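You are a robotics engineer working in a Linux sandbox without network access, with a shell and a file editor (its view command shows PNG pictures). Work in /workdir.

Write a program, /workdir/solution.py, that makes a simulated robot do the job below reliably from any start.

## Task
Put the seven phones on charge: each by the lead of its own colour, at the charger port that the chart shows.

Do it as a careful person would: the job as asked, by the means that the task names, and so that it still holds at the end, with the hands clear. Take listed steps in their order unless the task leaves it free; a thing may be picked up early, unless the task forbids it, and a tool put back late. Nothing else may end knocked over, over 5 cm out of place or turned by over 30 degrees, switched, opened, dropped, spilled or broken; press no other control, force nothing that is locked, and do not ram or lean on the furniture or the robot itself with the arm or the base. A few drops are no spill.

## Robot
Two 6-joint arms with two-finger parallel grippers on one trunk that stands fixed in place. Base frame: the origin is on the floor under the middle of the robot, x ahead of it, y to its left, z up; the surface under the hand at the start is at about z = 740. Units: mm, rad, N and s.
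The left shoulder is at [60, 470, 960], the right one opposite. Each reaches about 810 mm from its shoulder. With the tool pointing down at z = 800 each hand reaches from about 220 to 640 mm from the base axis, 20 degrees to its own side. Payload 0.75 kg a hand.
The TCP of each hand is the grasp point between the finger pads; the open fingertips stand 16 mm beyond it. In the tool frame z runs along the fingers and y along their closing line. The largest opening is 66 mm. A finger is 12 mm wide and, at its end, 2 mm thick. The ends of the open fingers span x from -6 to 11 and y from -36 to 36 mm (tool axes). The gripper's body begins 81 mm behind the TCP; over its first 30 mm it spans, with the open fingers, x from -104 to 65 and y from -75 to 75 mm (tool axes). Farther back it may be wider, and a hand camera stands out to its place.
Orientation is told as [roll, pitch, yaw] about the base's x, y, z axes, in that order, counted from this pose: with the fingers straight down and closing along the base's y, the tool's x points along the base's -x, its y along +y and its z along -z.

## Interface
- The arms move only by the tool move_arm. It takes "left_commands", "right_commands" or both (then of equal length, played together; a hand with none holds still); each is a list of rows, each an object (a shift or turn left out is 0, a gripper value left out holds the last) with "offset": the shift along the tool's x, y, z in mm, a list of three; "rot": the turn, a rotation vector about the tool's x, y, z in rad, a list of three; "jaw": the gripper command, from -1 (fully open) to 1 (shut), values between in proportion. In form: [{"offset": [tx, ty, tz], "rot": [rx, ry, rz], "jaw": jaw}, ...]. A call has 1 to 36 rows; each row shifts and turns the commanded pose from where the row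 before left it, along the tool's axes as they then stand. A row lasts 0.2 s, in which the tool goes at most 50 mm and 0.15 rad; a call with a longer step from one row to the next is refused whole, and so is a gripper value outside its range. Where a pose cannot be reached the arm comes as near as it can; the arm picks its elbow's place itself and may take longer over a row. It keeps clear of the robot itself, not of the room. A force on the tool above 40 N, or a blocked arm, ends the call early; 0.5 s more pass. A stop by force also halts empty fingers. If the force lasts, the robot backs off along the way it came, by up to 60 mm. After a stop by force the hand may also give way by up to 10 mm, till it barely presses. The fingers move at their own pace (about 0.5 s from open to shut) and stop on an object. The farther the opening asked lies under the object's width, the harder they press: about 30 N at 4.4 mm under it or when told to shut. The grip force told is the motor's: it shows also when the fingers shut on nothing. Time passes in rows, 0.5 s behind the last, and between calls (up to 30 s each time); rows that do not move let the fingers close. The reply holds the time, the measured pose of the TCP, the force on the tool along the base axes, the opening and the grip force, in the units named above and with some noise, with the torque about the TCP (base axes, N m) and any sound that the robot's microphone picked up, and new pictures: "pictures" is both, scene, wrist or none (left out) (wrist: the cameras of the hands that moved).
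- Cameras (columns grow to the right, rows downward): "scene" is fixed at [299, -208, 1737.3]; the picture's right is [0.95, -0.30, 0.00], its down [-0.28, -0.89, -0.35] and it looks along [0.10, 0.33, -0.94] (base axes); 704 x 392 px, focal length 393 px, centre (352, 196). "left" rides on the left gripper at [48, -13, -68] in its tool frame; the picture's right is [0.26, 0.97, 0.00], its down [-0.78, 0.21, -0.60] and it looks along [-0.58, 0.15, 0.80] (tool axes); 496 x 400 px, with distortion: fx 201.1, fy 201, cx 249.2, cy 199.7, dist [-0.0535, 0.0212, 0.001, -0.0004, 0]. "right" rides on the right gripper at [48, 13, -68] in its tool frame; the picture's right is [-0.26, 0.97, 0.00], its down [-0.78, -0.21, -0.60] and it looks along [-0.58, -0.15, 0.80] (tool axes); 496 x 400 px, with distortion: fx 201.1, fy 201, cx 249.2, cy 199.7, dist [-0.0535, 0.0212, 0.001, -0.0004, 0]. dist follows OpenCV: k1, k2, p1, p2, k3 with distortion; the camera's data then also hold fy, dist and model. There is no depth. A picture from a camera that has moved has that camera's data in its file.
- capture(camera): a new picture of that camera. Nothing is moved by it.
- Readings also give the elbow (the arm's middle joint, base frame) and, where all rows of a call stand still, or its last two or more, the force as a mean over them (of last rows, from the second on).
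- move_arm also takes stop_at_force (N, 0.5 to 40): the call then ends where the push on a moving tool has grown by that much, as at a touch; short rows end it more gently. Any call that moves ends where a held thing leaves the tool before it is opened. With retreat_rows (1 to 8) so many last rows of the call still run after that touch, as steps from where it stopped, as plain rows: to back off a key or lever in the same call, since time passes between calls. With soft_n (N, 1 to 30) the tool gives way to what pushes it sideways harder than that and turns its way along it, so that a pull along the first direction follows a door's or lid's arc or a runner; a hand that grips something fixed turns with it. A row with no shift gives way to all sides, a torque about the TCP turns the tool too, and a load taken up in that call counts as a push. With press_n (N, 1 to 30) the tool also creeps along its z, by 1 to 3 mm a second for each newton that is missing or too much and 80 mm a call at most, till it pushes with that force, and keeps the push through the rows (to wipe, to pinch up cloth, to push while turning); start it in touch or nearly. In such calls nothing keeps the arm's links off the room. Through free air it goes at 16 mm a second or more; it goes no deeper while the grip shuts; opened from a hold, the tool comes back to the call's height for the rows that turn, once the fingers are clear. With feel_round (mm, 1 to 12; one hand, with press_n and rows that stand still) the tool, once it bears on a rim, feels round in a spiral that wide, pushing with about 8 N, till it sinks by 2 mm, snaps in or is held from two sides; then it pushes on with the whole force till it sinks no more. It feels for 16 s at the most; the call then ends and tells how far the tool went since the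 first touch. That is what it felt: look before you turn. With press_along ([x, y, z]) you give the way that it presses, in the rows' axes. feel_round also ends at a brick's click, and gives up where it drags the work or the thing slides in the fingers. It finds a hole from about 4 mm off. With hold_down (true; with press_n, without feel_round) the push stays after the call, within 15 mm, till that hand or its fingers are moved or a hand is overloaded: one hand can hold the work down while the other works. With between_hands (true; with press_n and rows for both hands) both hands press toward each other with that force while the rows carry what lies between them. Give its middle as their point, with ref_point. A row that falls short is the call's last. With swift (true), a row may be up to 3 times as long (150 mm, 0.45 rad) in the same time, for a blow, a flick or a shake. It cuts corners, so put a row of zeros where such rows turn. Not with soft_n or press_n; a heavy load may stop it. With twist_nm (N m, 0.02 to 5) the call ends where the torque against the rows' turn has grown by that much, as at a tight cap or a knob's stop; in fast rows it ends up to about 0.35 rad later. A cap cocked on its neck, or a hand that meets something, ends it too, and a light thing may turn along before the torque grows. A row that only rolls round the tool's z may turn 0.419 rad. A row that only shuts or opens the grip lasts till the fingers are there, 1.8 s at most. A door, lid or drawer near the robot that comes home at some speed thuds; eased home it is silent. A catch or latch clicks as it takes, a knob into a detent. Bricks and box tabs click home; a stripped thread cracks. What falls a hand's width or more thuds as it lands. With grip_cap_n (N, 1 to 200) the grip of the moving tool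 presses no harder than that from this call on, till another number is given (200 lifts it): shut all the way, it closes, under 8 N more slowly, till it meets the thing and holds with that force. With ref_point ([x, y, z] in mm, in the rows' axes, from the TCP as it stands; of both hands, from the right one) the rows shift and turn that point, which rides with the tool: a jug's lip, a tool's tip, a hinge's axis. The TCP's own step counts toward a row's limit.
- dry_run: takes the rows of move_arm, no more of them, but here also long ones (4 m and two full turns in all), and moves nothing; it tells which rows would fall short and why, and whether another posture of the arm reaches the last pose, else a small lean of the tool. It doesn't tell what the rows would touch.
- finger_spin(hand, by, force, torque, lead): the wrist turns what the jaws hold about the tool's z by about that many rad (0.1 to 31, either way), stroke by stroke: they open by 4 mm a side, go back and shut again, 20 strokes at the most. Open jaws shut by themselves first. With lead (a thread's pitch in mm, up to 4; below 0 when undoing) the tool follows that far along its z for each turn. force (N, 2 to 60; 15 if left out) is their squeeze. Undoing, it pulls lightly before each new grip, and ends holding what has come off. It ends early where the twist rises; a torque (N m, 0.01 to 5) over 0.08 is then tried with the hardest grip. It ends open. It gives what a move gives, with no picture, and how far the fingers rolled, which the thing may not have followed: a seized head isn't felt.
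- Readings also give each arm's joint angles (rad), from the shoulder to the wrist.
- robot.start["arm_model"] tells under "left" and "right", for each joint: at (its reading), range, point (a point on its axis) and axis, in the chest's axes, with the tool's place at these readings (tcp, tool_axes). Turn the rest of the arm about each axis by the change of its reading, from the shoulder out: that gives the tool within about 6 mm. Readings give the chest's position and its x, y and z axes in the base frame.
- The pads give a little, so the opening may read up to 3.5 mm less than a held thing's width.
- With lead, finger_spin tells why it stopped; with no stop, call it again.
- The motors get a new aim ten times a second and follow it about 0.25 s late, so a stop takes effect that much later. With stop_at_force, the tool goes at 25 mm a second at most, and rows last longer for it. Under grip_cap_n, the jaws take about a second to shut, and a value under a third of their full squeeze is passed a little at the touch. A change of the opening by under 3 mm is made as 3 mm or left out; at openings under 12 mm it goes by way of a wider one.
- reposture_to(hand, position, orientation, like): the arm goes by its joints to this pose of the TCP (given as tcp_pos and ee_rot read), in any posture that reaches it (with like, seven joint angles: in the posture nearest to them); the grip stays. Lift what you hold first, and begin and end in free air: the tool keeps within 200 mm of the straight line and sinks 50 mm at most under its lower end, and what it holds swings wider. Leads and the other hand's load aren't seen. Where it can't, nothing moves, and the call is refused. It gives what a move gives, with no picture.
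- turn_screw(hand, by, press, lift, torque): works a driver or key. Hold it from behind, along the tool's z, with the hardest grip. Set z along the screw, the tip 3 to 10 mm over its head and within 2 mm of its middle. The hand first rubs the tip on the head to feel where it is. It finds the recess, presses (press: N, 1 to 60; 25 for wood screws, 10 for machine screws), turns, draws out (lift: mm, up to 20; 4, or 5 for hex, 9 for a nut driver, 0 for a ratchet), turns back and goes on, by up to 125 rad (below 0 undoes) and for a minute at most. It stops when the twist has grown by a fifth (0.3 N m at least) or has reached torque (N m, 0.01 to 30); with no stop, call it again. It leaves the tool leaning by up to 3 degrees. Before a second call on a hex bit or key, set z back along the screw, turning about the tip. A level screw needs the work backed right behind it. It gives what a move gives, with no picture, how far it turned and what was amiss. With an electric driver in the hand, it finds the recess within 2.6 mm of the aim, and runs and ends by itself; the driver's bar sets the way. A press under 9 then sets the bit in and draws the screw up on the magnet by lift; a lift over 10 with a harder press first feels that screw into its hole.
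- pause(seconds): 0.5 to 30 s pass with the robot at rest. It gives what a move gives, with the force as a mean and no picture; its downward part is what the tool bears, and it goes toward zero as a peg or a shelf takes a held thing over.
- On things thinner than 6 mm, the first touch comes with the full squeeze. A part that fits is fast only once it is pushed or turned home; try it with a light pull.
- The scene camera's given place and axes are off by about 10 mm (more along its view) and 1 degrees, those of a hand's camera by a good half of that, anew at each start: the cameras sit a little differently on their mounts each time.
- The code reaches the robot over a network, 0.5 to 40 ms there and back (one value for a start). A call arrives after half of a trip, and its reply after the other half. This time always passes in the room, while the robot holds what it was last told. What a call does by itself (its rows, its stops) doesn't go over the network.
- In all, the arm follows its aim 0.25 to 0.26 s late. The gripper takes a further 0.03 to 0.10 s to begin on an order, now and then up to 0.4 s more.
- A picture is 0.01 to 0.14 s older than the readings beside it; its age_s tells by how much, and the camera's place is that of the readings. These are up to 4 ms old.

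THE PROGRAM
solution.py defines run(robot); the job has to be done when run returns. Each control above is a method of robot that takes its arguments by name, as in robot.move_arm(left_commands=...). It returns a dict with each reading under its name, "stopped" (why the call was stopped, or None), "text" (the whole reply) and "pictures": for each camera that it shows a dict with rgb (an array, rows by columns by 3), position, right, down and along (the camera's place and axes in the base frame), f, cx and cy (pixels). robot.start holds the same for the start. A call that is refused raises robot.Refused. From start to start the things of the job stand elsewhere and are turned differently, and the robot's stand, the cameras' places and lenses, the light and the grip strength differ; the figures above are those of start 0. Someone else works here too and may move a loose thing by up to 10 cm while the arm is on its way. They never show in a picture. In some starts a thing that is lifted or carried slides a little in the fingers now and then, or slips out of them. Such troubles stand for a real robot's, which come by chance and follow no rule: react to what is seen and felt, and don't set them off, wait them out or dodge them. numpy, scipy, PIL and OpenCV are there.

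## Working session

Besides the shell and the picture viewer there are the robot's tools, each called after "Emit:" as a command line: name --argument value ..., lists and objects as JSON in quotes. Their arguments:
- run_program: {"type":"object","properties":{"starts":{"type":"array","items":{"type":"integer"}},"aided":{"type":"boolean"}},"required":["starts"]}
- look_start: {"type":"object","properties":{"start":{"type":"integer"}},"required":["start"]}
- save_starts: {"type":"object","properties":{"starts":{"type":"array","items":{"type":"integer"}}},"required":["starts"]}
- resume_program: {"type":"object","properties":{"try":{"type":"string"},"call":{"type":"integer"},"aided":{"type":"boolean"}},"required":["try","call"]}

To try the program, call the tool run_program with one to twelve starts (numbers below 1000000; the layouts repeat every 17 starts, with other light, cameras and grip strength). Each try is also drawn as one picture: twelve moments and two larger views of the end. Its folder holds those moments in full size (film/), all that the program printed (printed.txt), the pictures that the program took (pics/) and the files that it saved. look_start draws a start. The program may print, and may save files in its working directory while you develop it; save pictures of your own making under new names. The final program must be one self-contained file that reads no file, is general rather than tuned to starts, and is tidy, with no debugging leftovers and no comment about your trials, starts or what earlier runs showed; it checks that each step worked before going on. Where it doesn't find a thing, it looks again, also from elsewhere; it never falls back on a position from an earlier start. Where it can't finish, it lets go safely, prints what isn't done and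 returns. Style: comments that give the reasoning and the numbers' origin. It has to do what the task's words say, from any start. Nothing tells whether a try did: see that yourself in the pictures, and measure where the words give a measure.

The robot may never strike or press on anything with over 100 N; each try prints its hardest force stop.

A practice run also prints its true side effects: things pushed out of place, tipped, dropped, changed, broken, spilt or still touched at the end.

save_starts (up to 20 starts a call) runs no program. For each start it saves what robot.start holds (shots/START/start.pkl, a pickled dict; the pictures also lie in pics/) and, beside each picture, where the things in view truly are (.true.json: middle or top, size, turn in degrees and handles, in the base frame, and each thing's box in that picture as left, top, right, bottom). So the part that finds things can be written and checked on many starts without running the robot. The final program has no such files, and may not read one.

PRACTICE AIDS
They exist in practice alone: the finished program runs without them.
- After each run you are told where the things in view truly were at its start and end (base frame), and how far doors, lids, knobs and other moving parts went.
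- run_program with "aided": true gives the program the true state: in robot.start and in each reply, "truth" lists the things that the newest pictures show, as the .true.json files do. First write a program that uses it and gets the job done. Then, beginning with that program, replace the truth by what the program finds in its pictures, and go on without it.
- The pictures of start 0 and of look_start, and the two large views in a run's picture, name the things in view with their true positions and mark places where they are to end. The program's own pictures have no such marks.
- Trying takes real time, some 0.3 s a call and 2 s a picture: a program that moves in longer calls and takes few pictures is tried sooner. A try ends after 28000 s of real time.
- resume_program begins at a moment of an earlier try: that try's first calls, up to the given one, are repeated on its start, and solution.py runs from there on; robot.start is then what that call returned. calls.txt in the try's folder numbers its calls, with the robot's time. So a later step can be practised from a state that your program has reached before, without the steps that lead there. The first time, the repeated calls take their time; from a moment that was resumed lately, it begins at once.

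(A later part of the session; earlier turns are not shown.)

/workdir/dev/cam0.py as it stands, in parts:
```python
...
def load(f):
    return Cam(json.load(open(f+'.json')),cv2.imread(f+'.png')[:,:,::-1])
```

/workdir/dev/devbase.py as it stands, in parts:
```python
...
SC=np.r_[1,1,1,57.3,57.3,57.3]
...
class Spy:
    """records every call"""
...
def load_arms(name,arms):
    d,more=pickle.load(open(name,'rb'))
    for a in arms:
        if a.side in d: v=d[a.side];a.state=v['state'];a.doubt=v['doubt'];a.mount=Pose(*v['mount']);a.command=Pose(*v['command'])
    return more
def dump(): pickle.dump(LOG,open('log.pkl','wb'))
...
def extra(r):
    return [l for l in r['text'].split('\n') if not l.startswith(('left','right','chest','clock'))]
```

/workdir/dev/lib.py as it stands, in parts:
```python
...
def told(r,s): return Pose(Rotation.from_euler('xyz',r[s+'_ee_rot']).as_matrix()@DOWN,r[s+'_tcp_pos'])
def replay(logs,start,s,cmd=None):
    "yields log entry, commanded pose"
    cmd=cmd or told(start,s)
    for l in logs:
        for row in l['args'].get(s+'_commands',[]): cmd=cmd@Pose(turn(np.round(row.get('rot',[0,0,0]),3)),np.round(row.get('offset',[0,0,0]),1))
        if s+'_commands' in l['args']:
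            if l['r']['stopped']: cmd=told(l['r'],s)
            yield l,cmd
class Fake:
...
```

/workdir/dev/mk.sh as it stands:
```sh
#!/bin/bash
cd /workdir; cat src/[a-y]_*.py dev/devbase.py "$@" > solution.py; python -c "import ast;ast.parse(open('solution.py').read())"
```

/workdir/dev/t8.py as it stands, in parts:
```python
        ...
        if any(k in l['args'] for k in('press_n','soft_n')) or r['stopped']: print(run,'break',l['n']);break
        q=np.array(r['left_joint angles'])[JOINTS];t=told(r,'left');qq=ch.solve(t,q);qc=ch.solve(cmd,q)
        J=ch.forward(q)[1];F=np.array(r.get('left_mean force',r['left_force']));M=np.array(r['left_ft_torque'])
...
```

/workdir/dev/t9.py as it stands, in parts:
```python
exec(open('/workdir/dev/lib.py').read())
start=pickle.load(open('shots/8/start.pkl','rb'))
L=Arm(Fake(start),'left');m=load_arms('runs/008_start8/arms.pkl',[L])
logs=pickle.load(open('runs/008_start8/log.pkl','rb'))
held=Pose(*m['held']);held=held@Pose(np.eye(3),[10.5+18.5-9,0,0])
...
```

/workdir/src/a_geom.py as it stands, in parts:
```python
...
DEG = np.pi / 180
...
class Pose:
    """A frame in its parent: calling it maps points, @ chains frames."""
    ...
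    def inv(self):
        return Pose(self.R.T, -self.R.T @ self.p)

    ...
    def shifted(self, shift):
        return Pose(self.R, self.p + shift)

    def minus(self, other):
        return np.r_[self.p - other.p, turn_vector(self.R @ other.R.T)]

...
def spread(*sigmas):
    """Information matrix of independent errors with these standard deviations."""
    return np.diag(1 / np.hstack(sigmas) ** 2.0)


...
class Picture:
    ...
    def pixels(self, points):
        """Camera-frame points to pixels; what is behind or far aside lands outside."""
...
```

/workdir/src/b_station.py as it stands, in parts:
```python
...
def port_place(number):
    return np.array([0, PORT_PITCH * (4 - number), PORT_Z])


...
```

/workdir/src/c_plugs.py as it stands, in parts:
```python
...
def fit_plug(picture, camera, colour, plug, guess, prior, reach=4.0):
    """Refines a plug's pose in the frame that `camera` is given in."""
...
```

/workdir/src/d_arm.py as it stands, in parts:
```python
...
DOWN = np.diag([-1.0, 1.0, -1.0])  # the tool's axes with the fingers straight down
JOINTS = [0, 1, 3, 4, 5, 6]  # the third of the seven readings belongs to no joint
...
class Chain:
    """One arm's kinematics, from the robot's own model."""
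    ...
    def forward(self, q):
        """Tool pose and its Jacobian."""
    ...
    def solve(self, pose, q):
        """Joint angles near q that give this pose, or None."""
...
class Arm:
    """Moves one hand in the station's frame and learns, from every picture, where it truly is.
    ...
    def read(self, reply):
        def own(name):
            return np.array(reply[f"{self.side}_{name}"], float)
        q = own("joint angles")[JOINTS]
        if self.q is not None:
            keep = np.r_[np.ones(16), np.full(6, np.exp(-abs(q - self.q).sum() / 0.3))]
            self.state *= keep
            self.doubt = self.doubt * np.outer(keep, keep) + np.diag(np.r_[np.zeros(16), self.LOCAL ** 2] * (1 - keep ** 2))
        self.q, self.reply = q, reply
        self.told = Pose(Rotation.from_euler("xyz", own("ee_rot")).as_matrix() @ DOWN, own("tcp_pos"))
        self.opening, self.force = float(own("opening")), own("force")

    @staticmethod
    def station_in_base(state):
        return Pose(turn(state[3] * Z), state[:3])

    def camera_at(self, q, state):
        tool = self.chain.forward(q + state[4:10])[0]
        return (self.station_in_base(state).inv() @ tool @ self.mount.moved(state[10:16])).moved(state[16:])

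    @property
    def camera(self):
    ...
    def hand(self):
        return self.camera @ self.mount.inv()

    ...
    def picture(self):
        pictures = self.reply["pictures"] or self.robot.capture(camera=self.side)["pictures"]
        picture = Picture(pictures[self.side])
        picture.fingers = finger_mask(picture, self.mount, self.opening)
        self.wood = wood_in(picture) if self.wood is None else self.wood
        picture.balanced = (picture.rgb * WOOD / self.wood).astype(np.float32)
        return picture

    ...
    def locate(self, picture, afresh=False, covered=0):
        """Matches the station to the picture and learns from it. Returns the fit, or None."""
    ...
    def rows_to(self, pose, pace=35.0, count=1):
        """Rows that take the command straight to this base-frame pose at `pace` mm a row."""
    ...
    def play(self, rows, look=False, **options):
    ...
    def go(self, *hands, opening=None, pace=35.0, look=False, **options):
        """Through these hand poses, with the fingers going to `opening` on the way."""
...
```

View /workdir/v/a.png

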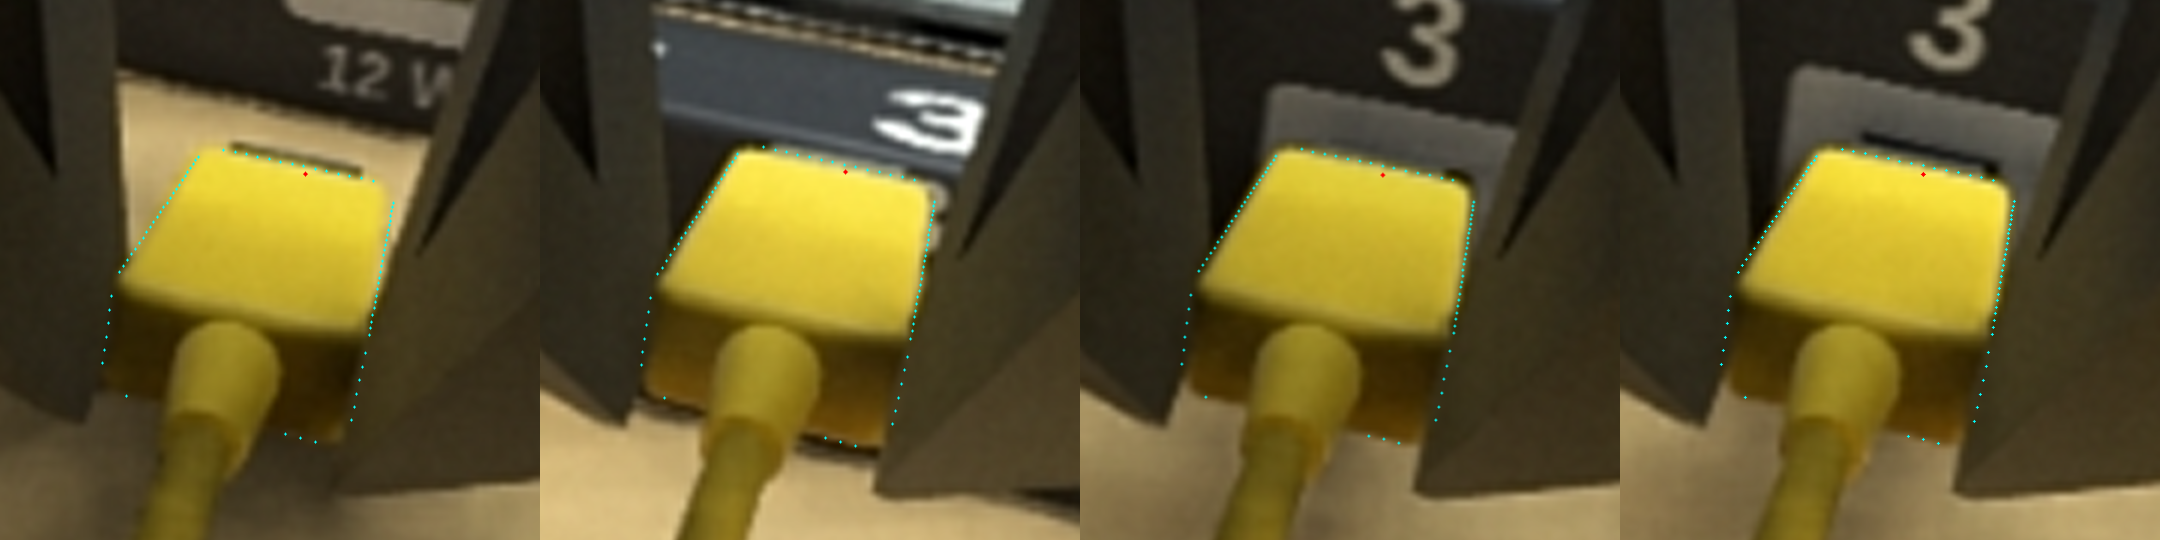

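```bash
cd /workdir; cat > dev/e3.py <<'E'
def run(robot):
    robot=Spy(robot);L=Arm(robot,'left');R=Arm(robot,'right')
    m=load_arms('/workdir/runs/008_start8/arms.pkl',[L,R]);L.wood=np.array([205.,168,110])
    held=Pose(*m['held'])@Pose(np.eye(3),[10.5+18.5-9-2.8,0.3,1.7])
    L.play(L.rows_to(L.command.shifted([-30,0,0]))+[{},{}],True)
    p=L.picture();f=fit_plug(p,L.mount,'yellow',WIDE,held,spread(4,.3,4,1*DEG,5*DEG,1*DEG));held=f.pose@Pose(np.eye(3),[9,0,0])
    port=port_place(3)
    def tip(): return (L.hand@held).p-port
    def step(d): L.play(L.rows_to(L.command.shifted(L.station_in_base(L.state).R@d))+[{}])
    for off in [(0,0),(0,1),(0,-1),(1,0),(-1,0)]:
        off=np.r_[0,off]
        A=Pose(np.eye(3),port+off)@held.inv()
        L.go(A.shifted([-35,0,0]),A.shifted([-15,0,0]),pace=10,look=True);f=L.locate(L.picture())
        print('off',off,f and (round(f.share,2),len(f.seated)))
        for x in (-10,-7,-5,-3,-2,-1,0,1,2,3,4):
            d=off+x*X-tip();d[0]=min(d[0],1.0) if x>-3 else d[0]
            step(d);print('  ',x,tip(),L.force,extra(L.reply))
        L.play(L.rows_to(L.command.shifted([-25,0,0]),5))
    dump()
E
dev/mk.sh dev/e3.py
```

```text
(no output)
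```

Emit:
resume_program --try "008_start8" --call 30 --aided true

```text
start 8: the program ran to its end; ended at 112 s after 66 calls; force stops 0; side effects: ch yellow lead a is still touched; picture: runs/012_start8/film.png
truly, at the start (base frame, mm): red lead middle [250.0, 216.0, 742.0]; wide red plug middle [326.0, 295.0, 744.0], turned -56.0 degrees; narrow red plug middle [350.0, 256.0, 744.0], turned -56.0 degrees; white lead middle [345.0, 347.0, 742.0]; wide white plug middle [452.0, 372.0, 744.0], turned -89.0 degrees; narrow white plug middle [451.0, 326.0, 744.0], turned -89.0 degrees; green lead middle [278.0, 82.0, 742.0]; wide green plug middle [380.0, 123.0, 744.0], turned -80.0 degrees; narrow green plug middle [385.0, 78.0, 744.0], turned -80.0 degrees; yellow lead middle [357.0, 119.0, 743.0]; wide yellow plug middle [463.0, 148.0, 744.0], turned -88.0 degrees; narrow yellow plug middle [463.0, 102.0, 744.0], turned -88.0 degrees; blue lead middle [284.0, -134.0, 742.0]; wide blue plug middle [382.0, -85.0, 744.0], turned -76.0 degrees; narrow blue plug middle [391.0, -130.0, 744.0], turned -76.0 degrees; purple lead middle [288.0, -60.0, 742.0]
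truly, at the end (base frame, mm): red lead middle [250.0, 216.0, 742.0]; white lead middle [345.0, 347.0, 742.0]; wide white plug middle [452.0, 372.0, 744.0], turned -89.0 degrees; narrow white plug middle [451.0, 326.0, 744.0], turned -89.0 degrees; green lead middle [278.0, 82.0, 742.0]; wide green plug middle [380.0, 123.0, 744.0], turned -80.0 degrees; narrow green plug middle [385.0, 78.0, 744.0], turned -80.0 degrees; yellow lead middle [371.0, 120.0, 744.0]; wide yellow plug middle [477.0, 138.0, 754.0], turned -90.0 degrees; narrow yellow plug middle [476.0, 98.0, 744.0], turned -87.0 degrees; blue lead middle [284.0, -134.0, 742.0]; wide blue plug middle [382.0, -85.0, 744.0], turned -76.0 degrees; narrow blue plug middle [391.0, -130.0, 744.0], turned -76.0 degrees; purple lead middle [288.0, -60.0, 742.0]; wide purple plug middle [369.0, 15.0, 744.0], turned -59.0 degrees; narrow purple plug middle [391.0, -26.0, 744.0], turned -59.0 degrees
 4.7  1. ] []
   -2 [-2.09 -0.74  1.4 ] [-5.7  4.5  2.8] []
   -1 [-1.96 -0.91  0.37] [-5.6  4.5  4.3] []
   0 [-1.07 -0.76  0.66] [-6.6  4.4  5.5] []
   1 [-1.08 -0.75 -0.92] [-7.8  5.5  5. ] []
   2 [-0.45 -0.36 -0.94] [-6.5  2.9  4.1] []
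   3 [-0.63 -0.48 -1.1 ] [-8.   4.1  3.4] []
   4 [-0.47 -1.12 -0.8 ] [-8.2  3.4  3.6] []
off [0 0 1] (np.float64(0.82), 64)
   -10 [-9.82 -0.09  1.86] [-5.4  5.6  2. ] []
   -7 [-6.84 -0.    1.27] [-5.6  5.1  3. ] []
   -5 [-5.55 -1.2   1.39] [-5.6  4.2  2.3] []
   -3 [-2.81  0.85  0.02] [-4.7  5.1  2. ] []
   -2 [-2.04 -0.34  1.02] [-5.3  5.2  2.8] []
   -1 [-1.64 -1.37  0.92] [-4.4  4.4  1.5] []
   0 [-1.84 -1.6   0.74] [-3.5  1.4  1.1] []
   1 [-1.2  -1.21  0.71] [-3.2 -0.6  2. ] []
   2 [-1.39 -1.37  0.55] [-5.4  1.2  1.6] []
   3 [-0.95 -1.1   0.35] [-4.1  0.4 -0.2] []
   4 [-1.25 -1.33 -0.78] [-3.  -2.1 -0.3] []
off [ 0  0 -1] (np.float64(0.86), 64)
   -10 [-10.22   1.09  -0.92] [-6.2  5.3  2.7] []
   -7 [-7.4  -0.15 -1.62] [-4.4  5.5  2.1] []
   -5 [-5.92 -1.46 -1.16] [-5.4  4.3  2.3] []
   -3 [-1.83  0.95  0.25] [-5.2  4.7  2.5] []
   -2 [-1.84  0.96 -1.32] [-5.   4.6  2.5] []
   -1 [-1.21  0.04 -1.65] [-6.4  5.8  3.9] []
   0 [-1.04 -0.28 -1.34] [-6.6  5.3  2.1] []
   1 [-1.13 -0.33 -1.42] [-6.5  5.7  2.7] []
   2 [-0.7  -0.8  -0.78] [-7.3  6.3  3.2] []
   3 [-0.58  0.34 -2.12] [-8.7  6.4  3.8] []
   4 [-0.35 -0.24 -1.58] [-9.1  7.7  2.2] []
off [0 1 0] (np.float64(0.84), 58)
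   -10 [-10.62  -0.16   1.54] [-5.   5.1  3.3] []
   -7 [-7.59  0.75  0.18] [-4.6  3.6  2.1] []
   -5 [-5.15  0.4   0.42] [-5.3  5.1  3.3] []
   -3 [-2.52  1.24 -0.31] [-6.1  5.4  2.2] []
   -2 [-2.55  0.72 -0.34] [-4.6  5.1  3.1] []
   -1 [-1.91  1.25 -0.27] [-5.5  4.5  3. ] []
   0 [-1.93  0.84 -0.14] [-9.2  5.8  3.1] []
   1 [-0.73  1.21 -0.21] [-6.6  5.8  1.4] []
   2 [-0.12  0.57 -0.13] [-9.5  6.5  4.4] []
   3 [-0.12  0.49 -0.14] [-8.8  5.8  3.5] []
   4 [ 0.22 -0.11  0.33] [-9.   5.4  4.2] []
off [ 0 -1  0] (np.float64(0.79), 60)
   -10 [-10.34  -0.73   0.13] [-4.9  5.7  2.7] []
   -7 [-7.04 -0.99  0.46] [-5.7  5.4  1.8] []
   -5 [-5.26 -1.08 -0.42] [-5.3  3.5  2.4] []
   -3 [-3.1  -0.85 -0.04] [-5.4  6.1  1.4] []
   -2 [-1.59 -1.17  0.27] [-4.3  4.   2. ] []
   -1 [-1.8  -0.41 -1.07] [-6.   4.7  2.7] []
   0 [-1.71 -0.52 -0.83] [-5.8  4.7  0.7] []
   1 [-1.75 -0.98 -0.59] [-7.7  6.8  1.3] []
   2 [-1.5  -1.33 -0.2 ] [-8.   7.   2.7] []
   3 [-1.68 -1.33 -0.36] [-10.4   7.8   3.3] []
   4 [-1.4  -1.42 -0.98] [-11.4   8.8   4.3] []
```

```bash
cd /workdir; cat > dev/t10.py <<'E'
exec(open('/workdir/dev/lib.py').read())
start=pickle.load(open('shots/8/start.pkl','rb'))
ch=Chain(start,'left')
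for l,c0 in replay(pickle.load(open(f'runs/008_start8/log.pkl','rb')),start,'left'): pass
np.set_printoptions(precision=1)
pq=pc=None
for l,cmd in replay(pickle.load(open(f'runs/{sys.argv[1]}_start8/log.pkl','rb')),start,'left',c0):
    r=l['r']
    q=np.array(r['left_joint angles'])[JOINTS];t=told(r,'left');qq=ch.solve(t,q);qc=ch.solve(cmd,q)
    if pq is not None and int(sys.argv[2])<=l['n']<=int(sys.argv[3]): print(l['n'],'dc',(qc-pc)*1e3,'dq',(q-pq)*1e3,'e',(qc-qq)*1e3,'rot',(cmd.minus(t)[3:]*1e3))
    pq,pc=q,qc
print(q,ch.forward(q)[1])
E
python dev/t10.py 012 2 40; python dev/t10.py 011 3 26
```

```text
2 dc [-40.9  28.7 -57.6  -3.5   4.5 -50.8] dq [-35.   2. -42.   0.   8. -45.] e [ -1.1   5.9  -8.5  18.5  -4.7 -15.1] rot [-5.6  8.5 -0.4]
3 dc [ -5.8  16.2 -24.2   9.8   1.5 -16.6] dq [ -2.  18. -24.   9.   0. -14.] e [ -5.3   4.8  -6.8  13.7  -6.5 -13.5] rot [-5.6  6.5  0.6]
4 dc [-10.    1.7  -8.5   8.   -1.5 -18. ] dq [-10.   1. -13.  11.   0. -21.] e [ -3.6   4.5  -5.9  17.   -6.5 -15.4] rot [-5.6  8.5 -0.4]
5 dc [-2.9  3.9 -0.5 -4.7 -3.6  3. ] dq [-2.  6.  0. -2. -3.  0.] e [ -5.3   3.6  -5.6  14.   -7.4 -13.8] rot [-6.4  6.5  0. ]
6 dc [ -4.8   1.   -9.5  10.7   2.3 -16.7] dq [ -5.   0.  -7.   7.   0. -12.] e [ -5.1   3.3  -6.5  15.8  -5.5 -15.5] rot [-5.6  6.5  0.6]
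7 dc [-1.2  2.1 -4.3  2.7  0.6 -4.2] dq [ 0.  0. -5.  3.  2. -4.] e [ -5.7   5.6  -7.6  14.5  -4.4 -14.4] rot [-3.9  6.5  1.7]
8 dc [-2.7  3.5 -0.8 -3.7 -3.1  2.1] dq [ 0.  3. -2.  0.  0. -1.] e [ -8.2   6.4  -5.3  13.8  -8.4 -15.4] rot [-3.9  8.5  0.7]
9 dc [-3.   0.9 -0.1 -1.3 -2.2 -1. ] dq [-2.  0. -1.  0. -2.  0.] e [-10.5   6.7  -3.8   9.6 -10.2 -13.8] rot [-3.1  7.5  0.3]
10 dc [-2.8  1.8 -0.9 -1.4 -2.1 -0.8] dq [ 0.  4. -2.  0.  0.  0.] e [-12.6   4.9  -3.3   9.3 -10.5 -14.2] rot [-3.9  6.5  1.7]
11 dc [-2.8 -2.  -0.1  2.6 -0.3 -5.4] dq [-2.  0.  0.  0. -2. -2.] e [-14.9   2.2  -1.7  10.7 -11.1 -17.8] rot [-3.9  6.5  1.7]
12 dc [-2.3 -1.3 -1.8  4.   0.6 -6.6] dq [ 0.  0.  0.  2.  0. -7.] e [-16.    1.1  -3.6  11.1  -8.9 -14.5] rot [-6.4  4.5  7. ]
13 dc [-2.4 -1.7 -1.3  3.8  0.5 -6.5] dq [ 0.  0. -2.  4.  0. -7.] e [-17.8  -0.7  -4.1  10.5  -8.2 -13.1] rot [-8.   2.5  9.9]
14 dc [ 42.5 -37.2  80.1 -52.8  -1.2  98.6] dq [ 16. -18.  67. -53.  -5.  87.] e [  9.4 -19.5   9.1  11.5  -5.3  -3. ] rot [-15.5  -0.5  -6.1]
15 dc [ -2.4   7.9 -27.2  27.1   8.5 -33.4] dq [ 10. -14. -11.  21.  10. -21.] e [ -4.5   3.8  -7.7  17.9  -6.2 -17.2] rot [-6.4  7.5  0.1]
16 dc [ -8.9  13.8 -23.4  11.6   0.7 -21.4] dq [ -9.  12. -23.  11.   0. -19.] e [ -4.9   3.4  -6.5  20.6  -7.4 -20.3] rot [-6.4  9.5 -0.9]
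17 dc [-4.9  6.2 -9.1  3.4 -1.  -8.2] dq [ -5.   6. -10.   5.   0.  -9.] e [ -4.2   4.1  -7.6  21.5  -6.7 -20.7] rot [-6.4  9.5 -0.9]
18 dc [-3.1  3.2 -5.8  3.1 -0.2 -6.4] dq [-1.  3. -7.  5.  0. -7.] e [ -7.5   4.5  -6.   18.8  -8.2 -21. ] rot [-4.8  9.5 -0.8]
19 dc [-6.2  2.8 -4.   1.1 -2.7 -6.6] dq [-7.  5. -5.  2. -1. -8.] e [ -5.6   2.   -3.4  15.   -9.  -16.2] rot [-6.4  7.5 -1.9]
20 dc [-0.1  0.2 -5.2  6.4  2.9 -7.7] dq [ 0.  0. -4.  3.  0. -4.] e [ -5.5   2.4  -7.   19.4  -5.  -21.2] rot [-4.8  7.5 -0.8]
21 dc [-2.1  1.1 -2.1  1.2 -0.6 -3.2] dq [  0.   2.  -5.   7.   1. -12.] e [-6.6  2.7 -3.8 11.6 -6.2 -9. ] rot [-6.4  5.5  4.1]
22 dc [-3.8 -1.1  1.8 -1.1 -2.5 -1.9] dq [ 0.  0.  0.  2. -1. -2.] e [-10.3   0.9  -1.   10.1  -8.8 -10.3] rot [-6.4  5.5  4.1]
23 dc [-4.2 -1.7  2.4 -1.1 -2.7 -2.2] dq [-2.  0.  0.  0. -2. -2.] e [-14.1  -0.6   0.6  10.   -8.4 -12.6] rot [-4.7  5.5  6.2]
24 dc [-3.5 -1.3  1.1  0.  -1.8 -3. ] dq [ 0.  0.  0.  2.  0. -8.] e [-16.7  -1.9   1.7   6.6  -8.8  -6.1] rot [-7.2  3.5 11.5]
25 dc [-3.8 -1.9  1.7  0.  -2.  -3.3] dq [-2.  0.  0.  2. -3.  0.] e [-20.5  -6.    5.7   6.3 -11.6 -11.5] rot [-6.4  3.5  9.1]
26 dc [-3.3 -1.9  0.8  1.4 -1.2 -4.4] dq [ 0.  2.  0.  0. -2. -2.] e [-21.8  -7.    4.4   7.8  -7.7 -13.2] rot [-4.7  2.5 12.2]
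27 dc [ 42.5 -37.4  80.  -53.1  -1.   98.8] dq [ 11. -25.  73. -55.  -4.  84.] e [  9.3 -20.4  11.5   7.9  -5.9   2.5] rot [-16.4  -1.5  -4.6]
28 dc [  1.6  22.9 -38.6  21.3   9.7 -23.5] dq [ 15.  -1. -24.  18.  11. -12.] e [-4.3  2.5 -1.6 12.  -7.6 -8.3] rot [-6.4  7.5  2.1]
29 dc [ -9.8  12.9 -17.6   5.2  -2.7 -14.6] dq [-10.  12. -16.   5.   0. -16.] e [-4.3  3.9 -3.6 12.7 -9.2 -9.1] rot [-8.1  7.5  0.9]
30 dc [ -3.8   6.6 -13.9   9.2   2.1 -14.1] dq [ -4.   7. -12.   7.  -2. -11.] e [ -5.4   4.3  -6.6  16.4  -6.3 -14.2] rot [-6.4  7.5  2.1]
31 dc [ -4.2   1.9  -7.    6.3   0.7 -11. ] dq [ -1.   3.  -9.   9.   2. -12.] e [ -6.    3.4  -5.2  12.   -6.8 -10.8] rot [-6.4  5.5  2.1]
32 dc [-7.   1.6 -4.2  2.9 -2.3 -9.4] dq [ -9.   0.  -5.   2.   0. -10.] e [-5.4  3.8 -3.9  9.9 -9.3 -7.7] rot [-8.1  5.5  1. ]
33 dc [ 1.7  4.3 -3.3 -1.1  0.4  2.8] dq [ 0.  4. -2.  0.  0.  0.] e [-3.3  4.6 -5.5 11.1 -8.6 -7.4] rot [-8.9  5.5  0.4]
34 dc [ 0.1  2.2 -6.3  5.3  2.5 -6.2] dq [ 0.  3. -5.  3.  0.  0.] e [ -3.5   4.2  -6.2  12.3  -7.3 -12.3] rot [-6.4  5.5 -1.9]
35 dc [-1.7 -0.1 -3.1  4.   1.  -6.1] dq [ 0.  0. -2.  4.  1. -4.] e [ -5.6   3.6  -8.3  15.6  -7.8 -16.3] rot [-8.1  5.5 -1. ]
36 dc [-2.1  0.3 -2.1  2.2 -0.1 -4.4] dq [ 0.  0.  0.  1.  0. -3.] e [ -6.7   4.1  -9.7  13.2  -6.7 -15.5] rot [-7.2  3.5 -0.5]
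37 dc [-2.2 -0.  -2.2  2.7  0.1 -5. ] dq [ 0.  0. -3.  4.  2. -7.] e [ -8.3   3.4  -9.9  12.6  -6.9 -13.4] rot [-8.9  2.5  2.4]
38 dc [-2.9  0.8 -0.5 -0.6 -1.8 -1.8] dq [-2.  2.  0.  3.  0. -6.] e [-11.3   3.8  -9.5  11.6  -9.3 -12.3] rot [-10.6   2.5   4.3]
39 dc [-1.2 -0.6 -4.2  6.2  2.3 -8.3] dq [ 0.  0. -4.  9.  2. -6.] e [-11.7   1.8  -8.1   4.8 -10.7  -9.5] rot [-10.6  -1.5   1.3]
40 dc [ 42.5 -37.3  80.  -51.7  -1.5  97.5] dq [ 23. -12.  56. -54.  -5.  83.] e [  8.4 -21.5  12.8   7.6  -5.3   3.7] rot [-16.4  -1.5  -2.6]
[ 0.9  0.7  1.7 -1.   0.6  1.7] [[-319.8 -127.  -255.6  -89.6   10.8    0. ]
 [-396.1  146.   293.9   10.   198.7    0. ]
 [  -0.  -501.3 -266.5  -59.3   17.     0. ]
 [   0.     0.8    0.8   -0.4    0.8   -0.6]
 [   0.     0.7    0.7    0.5   -0.1   -0. ]
 [  -1.     0.     0.     0.7    0.5    0.8]]
3 dc [-0.7  0.5 -0.9  0.4 -0.1 -1.1] dq [ 0.  0. -3.  2.  0. -2.] e [ -2.5   4.6  -9.2  22.4  -2.4 -19.1] rot [-4.7 10.4  1.1]
4 dc [-0.7  0.5 -0.9  0.4 -0.1 -1.1] dq [-2.  2.  0.  0.  0.  0.] e [ -2.    5.7 -10.8  23.4   0.7 -18.9] rot [-3.1 10.4  3.2]
5 dc [-0.7  0.5 -0.9  0.4 -0.1 -1.1] dq [ 0.  0. -2.  0.  0.  0.] e [ -2.7   5.9 -11.1  23.5   0.4 -19.6] rot [-3.1 10.4  3.2]
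6 dc [-0.7  0.5 -0.9  0.4 -0.1 -1.1] dq [ 0.  0.  0.  0.  0. -1.] e [ -3.    6.1 -11.5  23.7   0.4 -20.1] rot [-3.1 10.4  3.2]
7 dc [-0.7  0.5 -0.9  0.4 -0.1 -1.1] dq [ 0.  0. -2.  2.  0.  0.] e [ -3.5   6.1 -11.6  23.6   0.1 -20.5] rot [-3.1 10.4  3.2]
8 dc [-0.7  0.5 -0.9  0.4 -0.1 -1.1] dq [ 0.  0.  0.  0.  0. -2.] e [ -4.1   6.3 -11.9  23.7  -0.1 -21.2] rot [-3.1 10.4  3.2]
9 dc [-0.7  0.5 -0.9  0.4 -0.1 -1.1] dq [-1.  0.  0.  0.  0. -2.] e [ -3.9   5.6 -10.5  22.6  -3.  -20.6] rot [-4.7 10.4  1.1]
10 dc [-0.7  0.5 -0.9  0.4 -0.1 -1.1] dq [ 0.  2. -3.  3.  0. -2.] e [ -3.8   5.1  -8.   17.3  -2.  -15.2] rot [-3.   8.4  2.2]
11 dc [-0.7  0.5 -0.9  0.4 -0.1 -1.1] dq [ 0.  2. -2.  0.  0.  0.] e [ -5.    4.8  -7.9  20.8  -3.2 -20.1] rot [-3.1 10.4  1.2]
12 dc [-0.7  0.5 -1.   0.4 -0.1 -1.2] dq [-2.  0.  0.  0.  0. -3.] e [ -4.5   5.1  -8.9  21.7  -1.9 -19.9] rot [-3.1 10.4  2.2]
13 dc [-0.7  0.5 -1.   0.4 -0.1 -1.2] dq [ 0.  0. -2.  0.  0.  0.] e [ -5.    5.4  -8.9  21.4  -2.3 -20. ] rot [-3.1 10.4  2.2]
14 dc [-0.7  0.5 -1.   0.4 -0.1 -1.2] dq [0. 0. 0. 0. 0. 0.] e [ -5.3   5.8  -9.3  21.3  -2.5 -20.1] rot [-3.1 10.4  2.2]
15 dc [-0.7  0.5 -1.   0.4 -0.1 -1.2] dq [ 0.  1. -2.  2.  0. -4.] e [ -4.2   6.5 -10.1  18.2  -0.6 -14.9] rot [-3.   8.4  4.2]
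16 dc [-0.7  0.5 -1.   0.4 -0.1 -1.2] dq [-2.  0.  0.  0.  0.  0.] e [ -5.4   6.2 -10.   21.7  -2.4 -20.6] rot [-3.1 10.4  2.2]
17 dc [-0.7  0.5 -1.   0.4 -0.1 -1.2] dq [ 0.  0. -1.  0.  0. -1.] e [ -5.4   6.5 -10.6  22.2  -1.1 -19.4] rot [-3.1 10.4  4.2]
18 dc [-0.7  0.5 -1.   0.4 -0.1 -1.2] dq [0. 0. 0. 0. 0. 0.] e [ -5.7   5.9  -9.4  21.3  -3.6 -18.7] rot [-4.7 10.4  3.1]
19 dc [-0.7  0.5 -1.   0.4 -0.1 -1.2] dq [-2.  2. -2.  0.  0. -2.] e [ -5.6   5.1  -9.3  22.   -3.1 -19.6] rot [-4.7 10.4  3.1]
20 dc [-0.7  0.5 -1.   0.4 -0.1 -1.2] dq [ 0.  0.  0.  2.  0. -2.] e [ -5.4   5.3  -9.6  22.2  -2.9 -19.6] rot [-4.7 10.4  3.1]
21 dc [-0.7  0.5 -1.   0.5 -0.1 -1.2] dq [-1.  0. -2.  0.  0.  0.] e [ -5.6   5.9 -10.3  22.3  -2.9 -19.8] rot [-4.7 10.4  3.1]
22 dc [-0.7  0.5 -1.   0.5 -0.1 -1.2] dq [ 0.  0.  0.  0.  0. -2.] e [ -5.4   6.3 -10.5  22.2  -2.9 -19.5] rot [-4.7 10.4  3.1]
23 dc [-0.7  0.5 -1.   0.5 -0.1 -1.2] dq [-2.  0. -2.  0.  0. -1.] e [ -5.3   5.8 -10.4  22.6  -2.6 -20. ] rot [-4.7 10.4  3.1]
24 dc [-0.7  0.5 -1.   0.5 -0.1 -1.2] dq [ 0.  2.  0.  2.  0. -2.] e [ -5.2   5.7 -10.3  22.6  -2.6 -19.9] rot [-4.7 10.4  3.1]
25 dc [-0.7  0.5 -1.   0.5 -0.1 -1.2] dq [ 0.  0. -1.  0.  0.  0.] e [ -5.7   6.7 -10.3  21.5  -3.4 -18.9] rot [-4.7 10.4  3.1]
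26 dc [-0.7  0.5 -1.   0.5 -0.1 -1.2] dq [-2.  0.  0.  0.  0. -2.] e [ -5.4   7.2 -11.6  22.6  -1.6 -18.3] rot [-4.7 10.4  5.1]
[ 0.9  0.5  1.9 -0.9  0.6  1.7] [[-324.8  -84.6 -222.6  -98.4   10.2    0. ]
 [-346.3  117.4  308.7    8.8  199.1    0. ]
 [  -0.  -466.  -271.3  -63.9   11.6    0. ]
 [   0.     0.8    0.8   -0.4    0.8   -0.5]
 [   0.     0.6    0.6    0.6   -0.1   -0. ]
 [  -1.     0.    -0.     0.7    0.5    0.8]]
```

```bash
cd /workdir; python - <<'E'
s=open('src/d_arm.py').read()
old=s[s.index('        q = own("joint angles")[JOINTS]'):s.index('        self.opening, self.force')]
new='''        self.told = Pose(Rotation.from_euler("xyz", own("ee_rot")).as_matrix() @ DOWN, own("tcp_pos"))
        # Joint readings come in steps of 0.1 degree, 1 mm at the hand; the pose reads ten times finer.
        coarse = own("joint angles")[JOINTS]
        tool, J = self.chain.forward(coarse)
        weighted = J.T @ spread([0.05] * 3, [0.03 * DEG] * 3)
        q = coarse + np.linalg.solve(weighted @ J + spread([0.1 * DEG] * 6), weighted @ self.told.minus(tool))
        if self.q is not None:
            keep = np.r_[np.ones(16), np.full(6, np.exp(-abs(q - self.q).sum() / 0.3))]
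            self.state *= keep
            self.doubt = self.doubt * np.outer(keep, keep) + np.diag(np.r_[np.zeros(16), self.LOCAL ** 2] * (1 - keep ** 2))
        self.q, self.reply = q, reply
'''
open('src/d_arm.py','w').write(s.replace(old,new))
E
cat > dev/t10.py <<'E'
exec(open('/workdir/dev/lib.py').read())
start=pickle.load(open('shots/8/start.pkl','rb'))
L=Arm(Fake(start),'left');ch=L.chain
np.set_printoptions(precision=2)
for l,c0 in replay(pickle.load(open(f'runs/008_start8/log.pkl','rb')),start,'left'):
    if l['n']<12: print(l['n'],told(l['r'],'left').minus(ch.forward(np.array(l['r']['left_joint angles'])[JOINTS])[0])*SC)
pq=pc=None
for l,cmd in replay(pickle.load(open(f'runs/{sys.argv[1]}_start8/log.pkl','rb')),start,'left',c0):
    r=l['r'];L.read(r);q=L.q
    qc=ch.solve(cmd,q)
    if pq is not None and int(sys.argv[2])<=l['n']<=int(sys.argv[3]): print(l['n'],'dc',((qc-pc)*1e3).round(1),'dq',((q-pq)*1e3).round(1),'e',((qc-q)*1e3).round(1),L.told.p,cmd.p-L.told.p)
    pq,pc=q,qc
E
python dev/t10.py 012 2 40
```

```text
2 [ 0.29  0.46 -0.2   0.04  0.03  0.  ]
3 [ 0.14  0.18 -0.31 -0.04 -0.04 -0.03]
4 [-0.26 -0.02 -0.32  0.07  0.03  0.  ]
5 [-0.24  0.29  0.13 -0.04  0.05 -0.02]
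6 [ 0.24  0.28 -0.02 -0.01 -0.07  0.1 ]
7 [ 0.01 -0.68  0.3  -0.05 -0.08 -0.16]
8 [-0.15 -0.32 -0.25 -0.07  0.05 -0.05]
9 [ 0.39  0.07  0.21 -0.07 -0.01  0.01]
10 [ 0.19 -0.19  0.26 -0.03 -0.01 -0.08]
11 [-0.3  -0.14 -0.31 -0.02  0.03 -0.  ]
2 dc [-40.9  28.7 -57.6  -3.5   4.5 -50.8] dq [-33.7   1.5 -41.4  -0.7   8.4 -45.2] e [ -1.    5.8  -8.   17.   -5.1 -13.5] [456.9 150.6 774.7] [ 0.1  -1.98 -1.83]
3 dc [ -5.8  16.2 -24.2   9.8   1.5 -16.6] dq [ -1.4  17.1 -24.9  11.7   2.4 -15.3] e [ -5.3   4.9  -7.2  15.1  -6.1 -14.9] [460.6 146.9 772.2] [ 1.58 -0.35 -1.47]
4 dc [-10.    1.7  -8.5   8.   -1.5 -18. ] dq [-11.8   2.1 -10.5   7.9  -0.7 -19.4] e [ -3.5   4.4  -5.3  15.1  -6.9 -13.4] [466.1 148.9 773.5] [ 0.57 -0.78 -1.76]
5 dc [-2.9  3.9 -0.5 -4.7 -3.6  3. ] dq [-1.3  4.8 -0.8 -1.5 -2.8  1. ] e [ -5.1   3.5  -5.1  11.9  -7.7 -11.4] [466.2 149.3 771.3] [ 1.43 -0.34 -1.18]
6 dc [ -4.8   1.   -9.5  10.7   2.3 -16.7] dq [ -5.    1.2  -8.2   7.5   0.1 -13.4] e [ -5.    3.3  -6.4  15.1  -5.5 -14.8] [469.1 149.2 772.5] [ 1.49 -0.31 -0.87]
7 dc [-1.2  2.1 -4.3  2.7  0.6 -4.2] dq [-0.5 -0.  -3.3  3.6 -0.1 -4.8] e [ -5.7   5.5  -7.4  14.2  -4.8 -14.2] [469.8 148.5 773.2] [ 1.8   0.11 -1.63]
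8 dc [-2.7  3.5 -0.8 -3.7 -3.1  2.1] dq [-0.4  2.6 -3.5 -1.3  0.9  1.1] e [ -8.    6.4  -4.7  11.8  -8.8 -13.2] [470.6 148.2 772.9] [ 1.93  1.15 -2.73]
9 dc [-3.   0.9 -0.1 -1.3 -2.2 -1. ] dq [-0.7  0.6 -1.   1.4 -0.9 -1. ] e [-10.4   6.7  -3.7   9.1 -10.1 -13.2] [470.9 148.1 772.8] [ 2.61  2.18 -3.03]
10 dc [-2.8  1.8 -0.9 -1.4 -2.1 -0.8] dq [-0.6  3.7 -1.6 -0.8 -1.4 -0.6] e [-12.6   4.9  -3.    8.5 -10.8 -13.4] [471.1 148.1 771.4] [ 3.43  2.91 -2.25]
11 dc [-2.8 -2.  -0.1  2.6 -0.3 -5.4] dq [-0.6  0.6 -1.3  0.7 -0.3 -1.4] e [-14.8   2.3  -1.8  10.4 -10.8 -17.3] [471.5 148.  771.4] [ 3.98  3.81 -1.35]
12 dc [-2.3 -1.3 -1.8  4.   0.6 -6.6] dq [-1.1 -0.2  0.2  2.4 -1.4 -8.6] e [-16.    1.2  -3.8  11.9  -8.8 -15.3] [471.6 148.2 771.3] [ 4.92  4.01 -0.3 ]
13 dc [-2.4 -1.7 -1.3  3.8  0.5 -6.5] dq [-0.5  0.2 -0.8  4.2 -0.1 -7.6] e [-17.9  -0.7  -4.3  11.6  -8.2 -14.3] [471.6 148.2 771.2] [5.91 4.51 0.84]
14 dc [ 42.5 -37.2  80.1 -52.8  -1.2  98.6] dq [ 15.2 -18.5  66.8 -53.3  -4.2  87.8] e [  9.3 -19.5   8.9  12.   -5.2  -3.5] [456.4 157.4 765.5] [-3.91 -4.74  6.51]
15 dc [ -2.4   7.9 -27.2  27.1   8.5 -33.4] dq [ 11.4 -15.3 -10.7  21.3   9.6 -19.9] e [ -4.5   3.7  -7.6  17.8  -6.3 -17. ] [455.7 149.7 774.9] [ 1.3  -0.99 -0.94]
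16 dc [ -8.9  13.8 -23.4  11.6   0.7 -21.4] dq [ -8.7  14.  -24.5   9.5   1.6 -19. ] e [ -4.7   3.5  -6.5  20.   -7.1 -19.5] [462.2 148.4 774. ] [ 0.92 -0.76 -1.27]
17 dc [-4.9  6.2 -9.1  3.4 -1.  -8.2] dq [-5.5  5.7 -8.5  3.7 -1.2 -8.9] e [ -4.1   4.1  -7.2  19.6  -6.9 -18.7] [465.1 148.8 773.2] [ 0.88 -1.1  -1.33]
18 dc [-3.1  3.2 -5.8  3.1 -0.2 -6.4] dq [ 0.1  2.7 -7.3  5.8  1.1 -6.1] e [ -7.3   4.6  -5.7  17.   -8.2 -19. ] [466.1 147.3 773.5] [ 1.71  0.44 -1.85]
19 dc [-6.2  2.8 -4.   1.1 -2.7 -6.6] dq [-7.9  5.3 -6.2  3.1 -2.  -9.5] e [ -5.6   2.1  -3.4  14.9  -8.9 -16.1] [469.3 149.1 772.3] [ 1.07 -0.11 -1.07]
20 dc [-0.1  0.2 -5.2  6.4  2.9 -7.7] dq [-0.2 -0.1 -1.9  2.9 -0.7 -3.5] e [ -5.5   2.4  -6.7  18.5  -5.3 -20.2] [469.6 148.5 772.7] [ 1.56 -0.31 -0.48]
21 dc [-2.1  1.1 -2.1  1.2 -0.6 -3.2] dq [ -0.9   0.9  -5.    7.6   0.5 -13.8] e [-6.7  2.6 -3.8 12.2 -6.4 -9.7] [470.4 147.7 773.2] [ 1.75  0.81 -1.03]
22 dc [-3.8 -1.1  1.8 -1.1 -2.5 -1.9] dq [-0.3  0.6 -1.1  1.1 -0.1 -1.4] e [-10.3   0.9  -1.   10.   -8.9 -10.3] [470.6 147.6 773.1] [ 2.55  2.32 -0.82]
23 dc [-4.2 -1.7  2.4 -1.1 -2.7 -2.2] dq [-0.4 -0.1  0.5 -0.1 -2.9 -1. ] e [-14.1  -0.7   0.9   8.9  -8.8 -11.5] [470.6 147.3 773. ] [ 3.58  4.24 -0.47]
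24 dc [-3.5 -1.3  1.1  0.  -1.8 -3. ] dq [-0.8  0.   0.1  2.7 -1.3 -8.7] e [-16.8  -2.    1.9   6.3  -9.3  -5.8] [470.6 147.4 772.8] [4.55 5.35 0.06]
25 dc [-3.8 -1.9  1.7  0.  -2.  -3.3] dq [-0.3  2.  -2.1  1.   0.   1.2] e [-20.3  -5.8   5.8   5.3 -11.4 -10.2] [470.9 147.2 772.3] [5.25 6.96 1.03]
26 dc [-3.3 -1.9  0.8  1.4 -1.2 -4.4] dq [-1.8 -0.6  1.7 -0.  -4.3 -2.6] e [-21.8  -7.2   4.8   6.6  -8.2 -12. ] [471.1 147.5 772.1] [6.03 7.76 1.91]
27 dc [ 42.5 -37.4  80.  -53.1  -1.   98.8] dq [ 11.4 -24.1  73.2 -54.   -3.2  83.9] e [  9.3 -20.5  11.6   7.5  -6.1   2.9] [456.2 159.5 767.5] [-4.09 -4.28  6.51]
28 dc [  1.6  22.9 -38.6  21.3   9.7 -23.5] dq [ 15.2  -0.1 -25.3  17.   11.3 -12.7] e [-4.2  2.5 -1.6 11.7 -7.6 -8. ] [456.6 148.5 773.5] [ 0.35  0.15 -1.6 ]
29 dc [ -9.8  12.9 -17.6   5.2  -2.7 -14.6] dq [ -9.8  11.5 -15.9   5.3  -0.8 -14.6] e [-4.2  3.9 -3.3 11.6 -9.5 -7.9] [461.9 149.3 771.7] [ 0.63 -0.51 -1.85]
30 dc [ -3.8   6.6 -13.9   9.2   2.1 -14.1] dq [ -2.8   6.2 -11.1   6.5  -0.8 -10.1] e [ -5.2   4.3  -6.1  14.3  -6.5 -11.9] [464.3 148.  771.2] [ 1.41 -0.26 -1.42]
31 dc [ -4.2   1.9  -7.    6.3   0.7 -11. ] dq [ -3.3   2.8  -8.3   9.6   1.3 -13.2] e [-6.   3.4 -4.8 11.  -7.1 -9.7] [466.3 147.7 771.5] [ 1.76  0.18 -1.1 ]
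32 dc [-7.   1.6 -4.2  2.9 -2.3 -9.4] dq [ -7.6   1.2  -5.1   3.5  -0.1 -10.9] e [-5.5  3.8 -3.9 10.4 -9.4 -8.3] [469.6 149.5 772.1] [ 1.35 -0.18 -1.53]
33 dc [ 1.7  4.3 -3.3 -1.1  0.4  2.8] dq [-0.4  3.5 -2.  -1.  -0.   1.1] e [-3.3  4.5 -5.3 10.3 -8.9 -6.5] [469.9 149.6 770.9] [ 0.9  -1.26 -1.54]
34 dc [ 0.1  2.2 -6.3  5.3  2.5 -6.2] dq [ 0.3  2.6 -5.4  3.4  0.9 -0.5] e [ -3.5   4.2  -6.1  12.2  -7.3 -12.2] [470.6 148.5 770.9] [ 1.08 -1.15 -1.23]
35 dc [-1.7 -0.1 -3.1  4.   1.  -6.1] dq [ 0.3  0.5 -1.3  2.1  1.6 -3.6] e [ -5.4   3.6  -7.9  14.   -8.  -14.7] [470.6 148.4 770.9] [ 2.07 -1.04 -0.56]
36 dc [-2.1  0.3 -2.1  2.2 -0.1 -4.4] dq [-0.8 -0.2 -0.3  3.1 -1.2 -3.5] e [ -6.7   4.1  -9.7  13.2  -6.9 -15.5] [470.7 148.4 770.9] [ 2.97 -0.73 -0.25]
37 dc [-2.2 -0.  -2.2  2.7  0.1 -5. ] dq [-0.5  0.8 -2.2  3.6  0.6 -7.3] e [ -8.4   3.3  -9.6  12.3  -7.3 -13.2] [471.  148.2 770.9] [ 3.69 -0.22  0.2 ]
38 dc [-2.9  0.8 -0.5 -0.6 -1.8 -1.8] dq [-0.1  0.4 -1.2  1.9  0.7 -4.6] e [-11.2   3.7  -9.    9.8  -9.8 -10.4] [471.1 148.1 770.9] [ 4.6   0.7  -0.06]
39 dc [-1.2 -0.6 -4.2  6.2  2.3 -8.3] dq [-0.7  1.3 -4.9 10.4  3.  -8.3] e [-11.8   1.8  -8.3   5.6 -10.5 -10.4] [471.5 147.8 771. ] [5.23 0.7  1.  ]
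40 dc [ 42.5 -37.3  80.  -51.7  -1.5  97.5] dq [ 22.4 -13.9  58.7 -53.8  -6.3  83.6] e [  8.3 -21.6  13.    7.7  -5.8   3.5] [455.7 152.1 765.2] [-3.99 -3.64  6.8 ]
```

```bash
cd /workdir; cat > dev/e3.py <<'E'
def run(robot):
    robot=Spy(robot);L=Arm(robot,'left');R=Arm(robot,'right')
    m=load_arms('/workdir/runs/008_start8/arms.pkl',[L,R]);L.wood=np.array([205.,168,110])
    held=Pose(*m['held'])@Pose(np.eye(3),[10.5+18.5-9-2.8,0.3,1.7])
    L.play(L.rows_to(L.command.shifted([-30,0,0]))+[{},{}],True)
    p=L.picture();f=fit_plug(p,L.mount,'yellow',WIDE,held,spread(4,.3,4,1*DEG,5*DEG,1*DEG));held=f.pose@Pose(np.eye(3),[9,0,0])
    port=port_place(3)
    def tip(): return (L.hand@held).p-port
    def step(d,look=False): L.play(L.rows_to(L.command.shifted(L.station_in_base(L.state).R@d),count=3)+[{}]*2,look)
    ims=[]
    def snap():
        p=L.picture();u=p.pixels(L.mount.inv()(held.p));ims.append(cv2.resize(cv2.getRectSubPix(p.rgb[:,:,::-1].astype(np.uint8),(70,70),(float(u[0]),float(u[1]))),None,fx=6,fy=6,interpolation=cv2.INTER_CUBIC)[::-1,::-1])
    for off in [(0,0)]:
        off=np.r_[0,off]
        A=Pose(np.eye(3),port+off)@held.inv()
        L.go(A.shifted([-35,0,0]),A.shifted([-15,0,0]),pace=10,look=True);f=L.locate(L.picture())
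        print('off',off,f and (round(f.share,2),len(f.seated)))
        for x in (-10,-7,-5,-4,-3,-2,-1,0):
            d=off+x*X-tip();d[0]=min(d[0],1.0) if x>-3 else d[0];d[1:]*=.6
            step(d,x>=-2);print('  ',x,tip(),L.force,extra(L.reply))
            if x>=-2: snap()
        for k in range(12):
            d=off-tip();d[1:]*=.6;d[0]=0
            step(d+2.5*np.array([1,.35,.4]),k%4==3);print('  push',k,tip(),L.force,extra(L.reply))
            if k%4==3: snap()
    cv2.imwrite('snap.png',np.vstack([np.hstack(ims[:3]),np.hstack(ims[3:])]))
    dump()
E
dev/mk.sh dev/e3.py
```

```text
(no output)
```

Emit:
resume_program --try "008_start8" --call 30 --aided true

```text
start 8: the program ran to its end; ended at 75 s after 22 calls; force stops 0; side effects: ch yellow lead a is still touched; picture: runs/013_start8/film.png
truly, at the start (base frame, mm): red lead middle [250.0, 216.0, 742.0]; wide red plug middle [326.0, 295.0, 744.0], turned -56.0 degrees; narrow red plug middle [350.0, 256.0, 744.0], turned -56.0 degrees; white lead middle [345.0, 347.0, 742.0]; wide white plug middle [452.0, 372.0, 744.0], turned -89.0 degrees; narrow white plug middle [451.0, 326.0, 744.0], turned -89.0 degrees; green lead middle [278.0, 82.0, 742.0]; wide green plug middle [380.0, 123.0, 744.0], turned -80.0 degrees; narrow green plug middle [385.0, 78.0, 744.0], turned -80.0 degrees; yellow lead middle [357.0, 119.0, 743.0]; wide yellow plug middle [463.0, 148.0, 744.0], turned -88.0 degrees; narrow yellow plug middle [463.0, 102.0, 744.0], turned -88.0 degrees; blue lead middle [284.0, -134.0, 742.0]; wide blue plug middle [382.0, -85.0, 744.0], turned -76.0 degrees; narrow blue plug middle [391.0, -130.0, 744.0], turned -76.0 degrees; purple lead middle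 [288.0, -60.0, 742.0]
truly, at the end (base frame, mm): red lead middle [250.0, 216.0, 742.0]; wide red plug middle [326.0, 295.0, 744.0], turned -56.0 degrees; white lead middle [345.0, 347.0, 742.0]; wide white plug middle [452.0, 372.0, 744.0], turned -89.0 degrees; narrow white plug middle [451.0, 326.0, 744.0], turned -89.0 degrees; green lead middle [278.0, 82.0, 742.0]; wide green plug middle [380.0, 123.0, 744.0], turned -80.0 degrees; narrow green plug middle [385.0, 78.0, 744.0], turned -80.0 degrees; yellow lead middle [375.0, 124.0, 747.0]; wide yellow plug middle [494.0, 136.0, 760.0], turned -91.0 degrees; narrow yellow plug middle [466.0, 101.0, 744.0], turned -83.0 degrees; blue lead middle [284.0, -134.0, 742.0]; wide blue plug middle [382.0, -85.0, 744.0], turned -76.0 degrees; narrow blue plug middle [391.0, -130.0, 744.0], turned -76.0 degrees; purple lead middle [288.0, -60.0, 742.0]; wide purple plug middle [369.0, 15.0, 744.0], turned -59.0 degrees
off [0 0 0] (np.float64(0.83), 65)
   -10 [-10.85  -0.05   1.  ] [-5.5  4.8  2.8] []
   -7 [-6.53  0.43  0.16] [-5.3  4.3  3.9] []
   -5 [-5.23 -0.62  0.48] [-6.   4.8  2.8] []
   -4 [-3.82 -0.13  0.24] [-5.4  4.7  1.7] []
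   -3 [-3.42 -0.02  0.15] [-5.6  4.8  2.7] []
   -2 [-3.02 -0.02  0.05] [-5.4  4.5  2.5] []
   -1 [-1.51 -0.11 -0.45] [-5.9  5.5  2.8] []
   0 [-1.33 -0.27 -0.51] [-7.3  5.9  2. ] []
  push 0 [-1.   -0.3  -0.45] [-7.5  5.2  2.6] []
  push 1 [-0.42 -0.91 -0.57] [-8.3  4.3  3.5] []
  push 2 [-0.22 -0.89 -0.59] [-7.4  3.3  1.1] []
  push 3 [ 0.08 -0.87 -0.56] [-9.4  4.9  1.5] []
  push 4 [ 0.48 -0.97 -0.67] [-10.4   4.9   1.7] []
  push 5 [ 1.06 -1.15 -0.75] [-11.6   3.9   0.6] []
  push 6 [ 1.36 -1.22 -0.78] [-13.6   6.1   1.8] []
  push 7 [ 1.44 -1.24 -1.  ] [-13.5   4.3   0.8] []
  push 8 [ 1.42 -1.43 -1.04] [-14.2   3.3  -0.2] []
  push 9 [ 1.51 -1.49 -1.15] [-15.1   1.2   0.9] []
  push 10 [ 1.59 -1.36 -1.34] [-17.4   3.3  -1. ] []
  push 11 [ 1.57 -1.48 -1.47] [-15.7   1.2  -2.1] []
```

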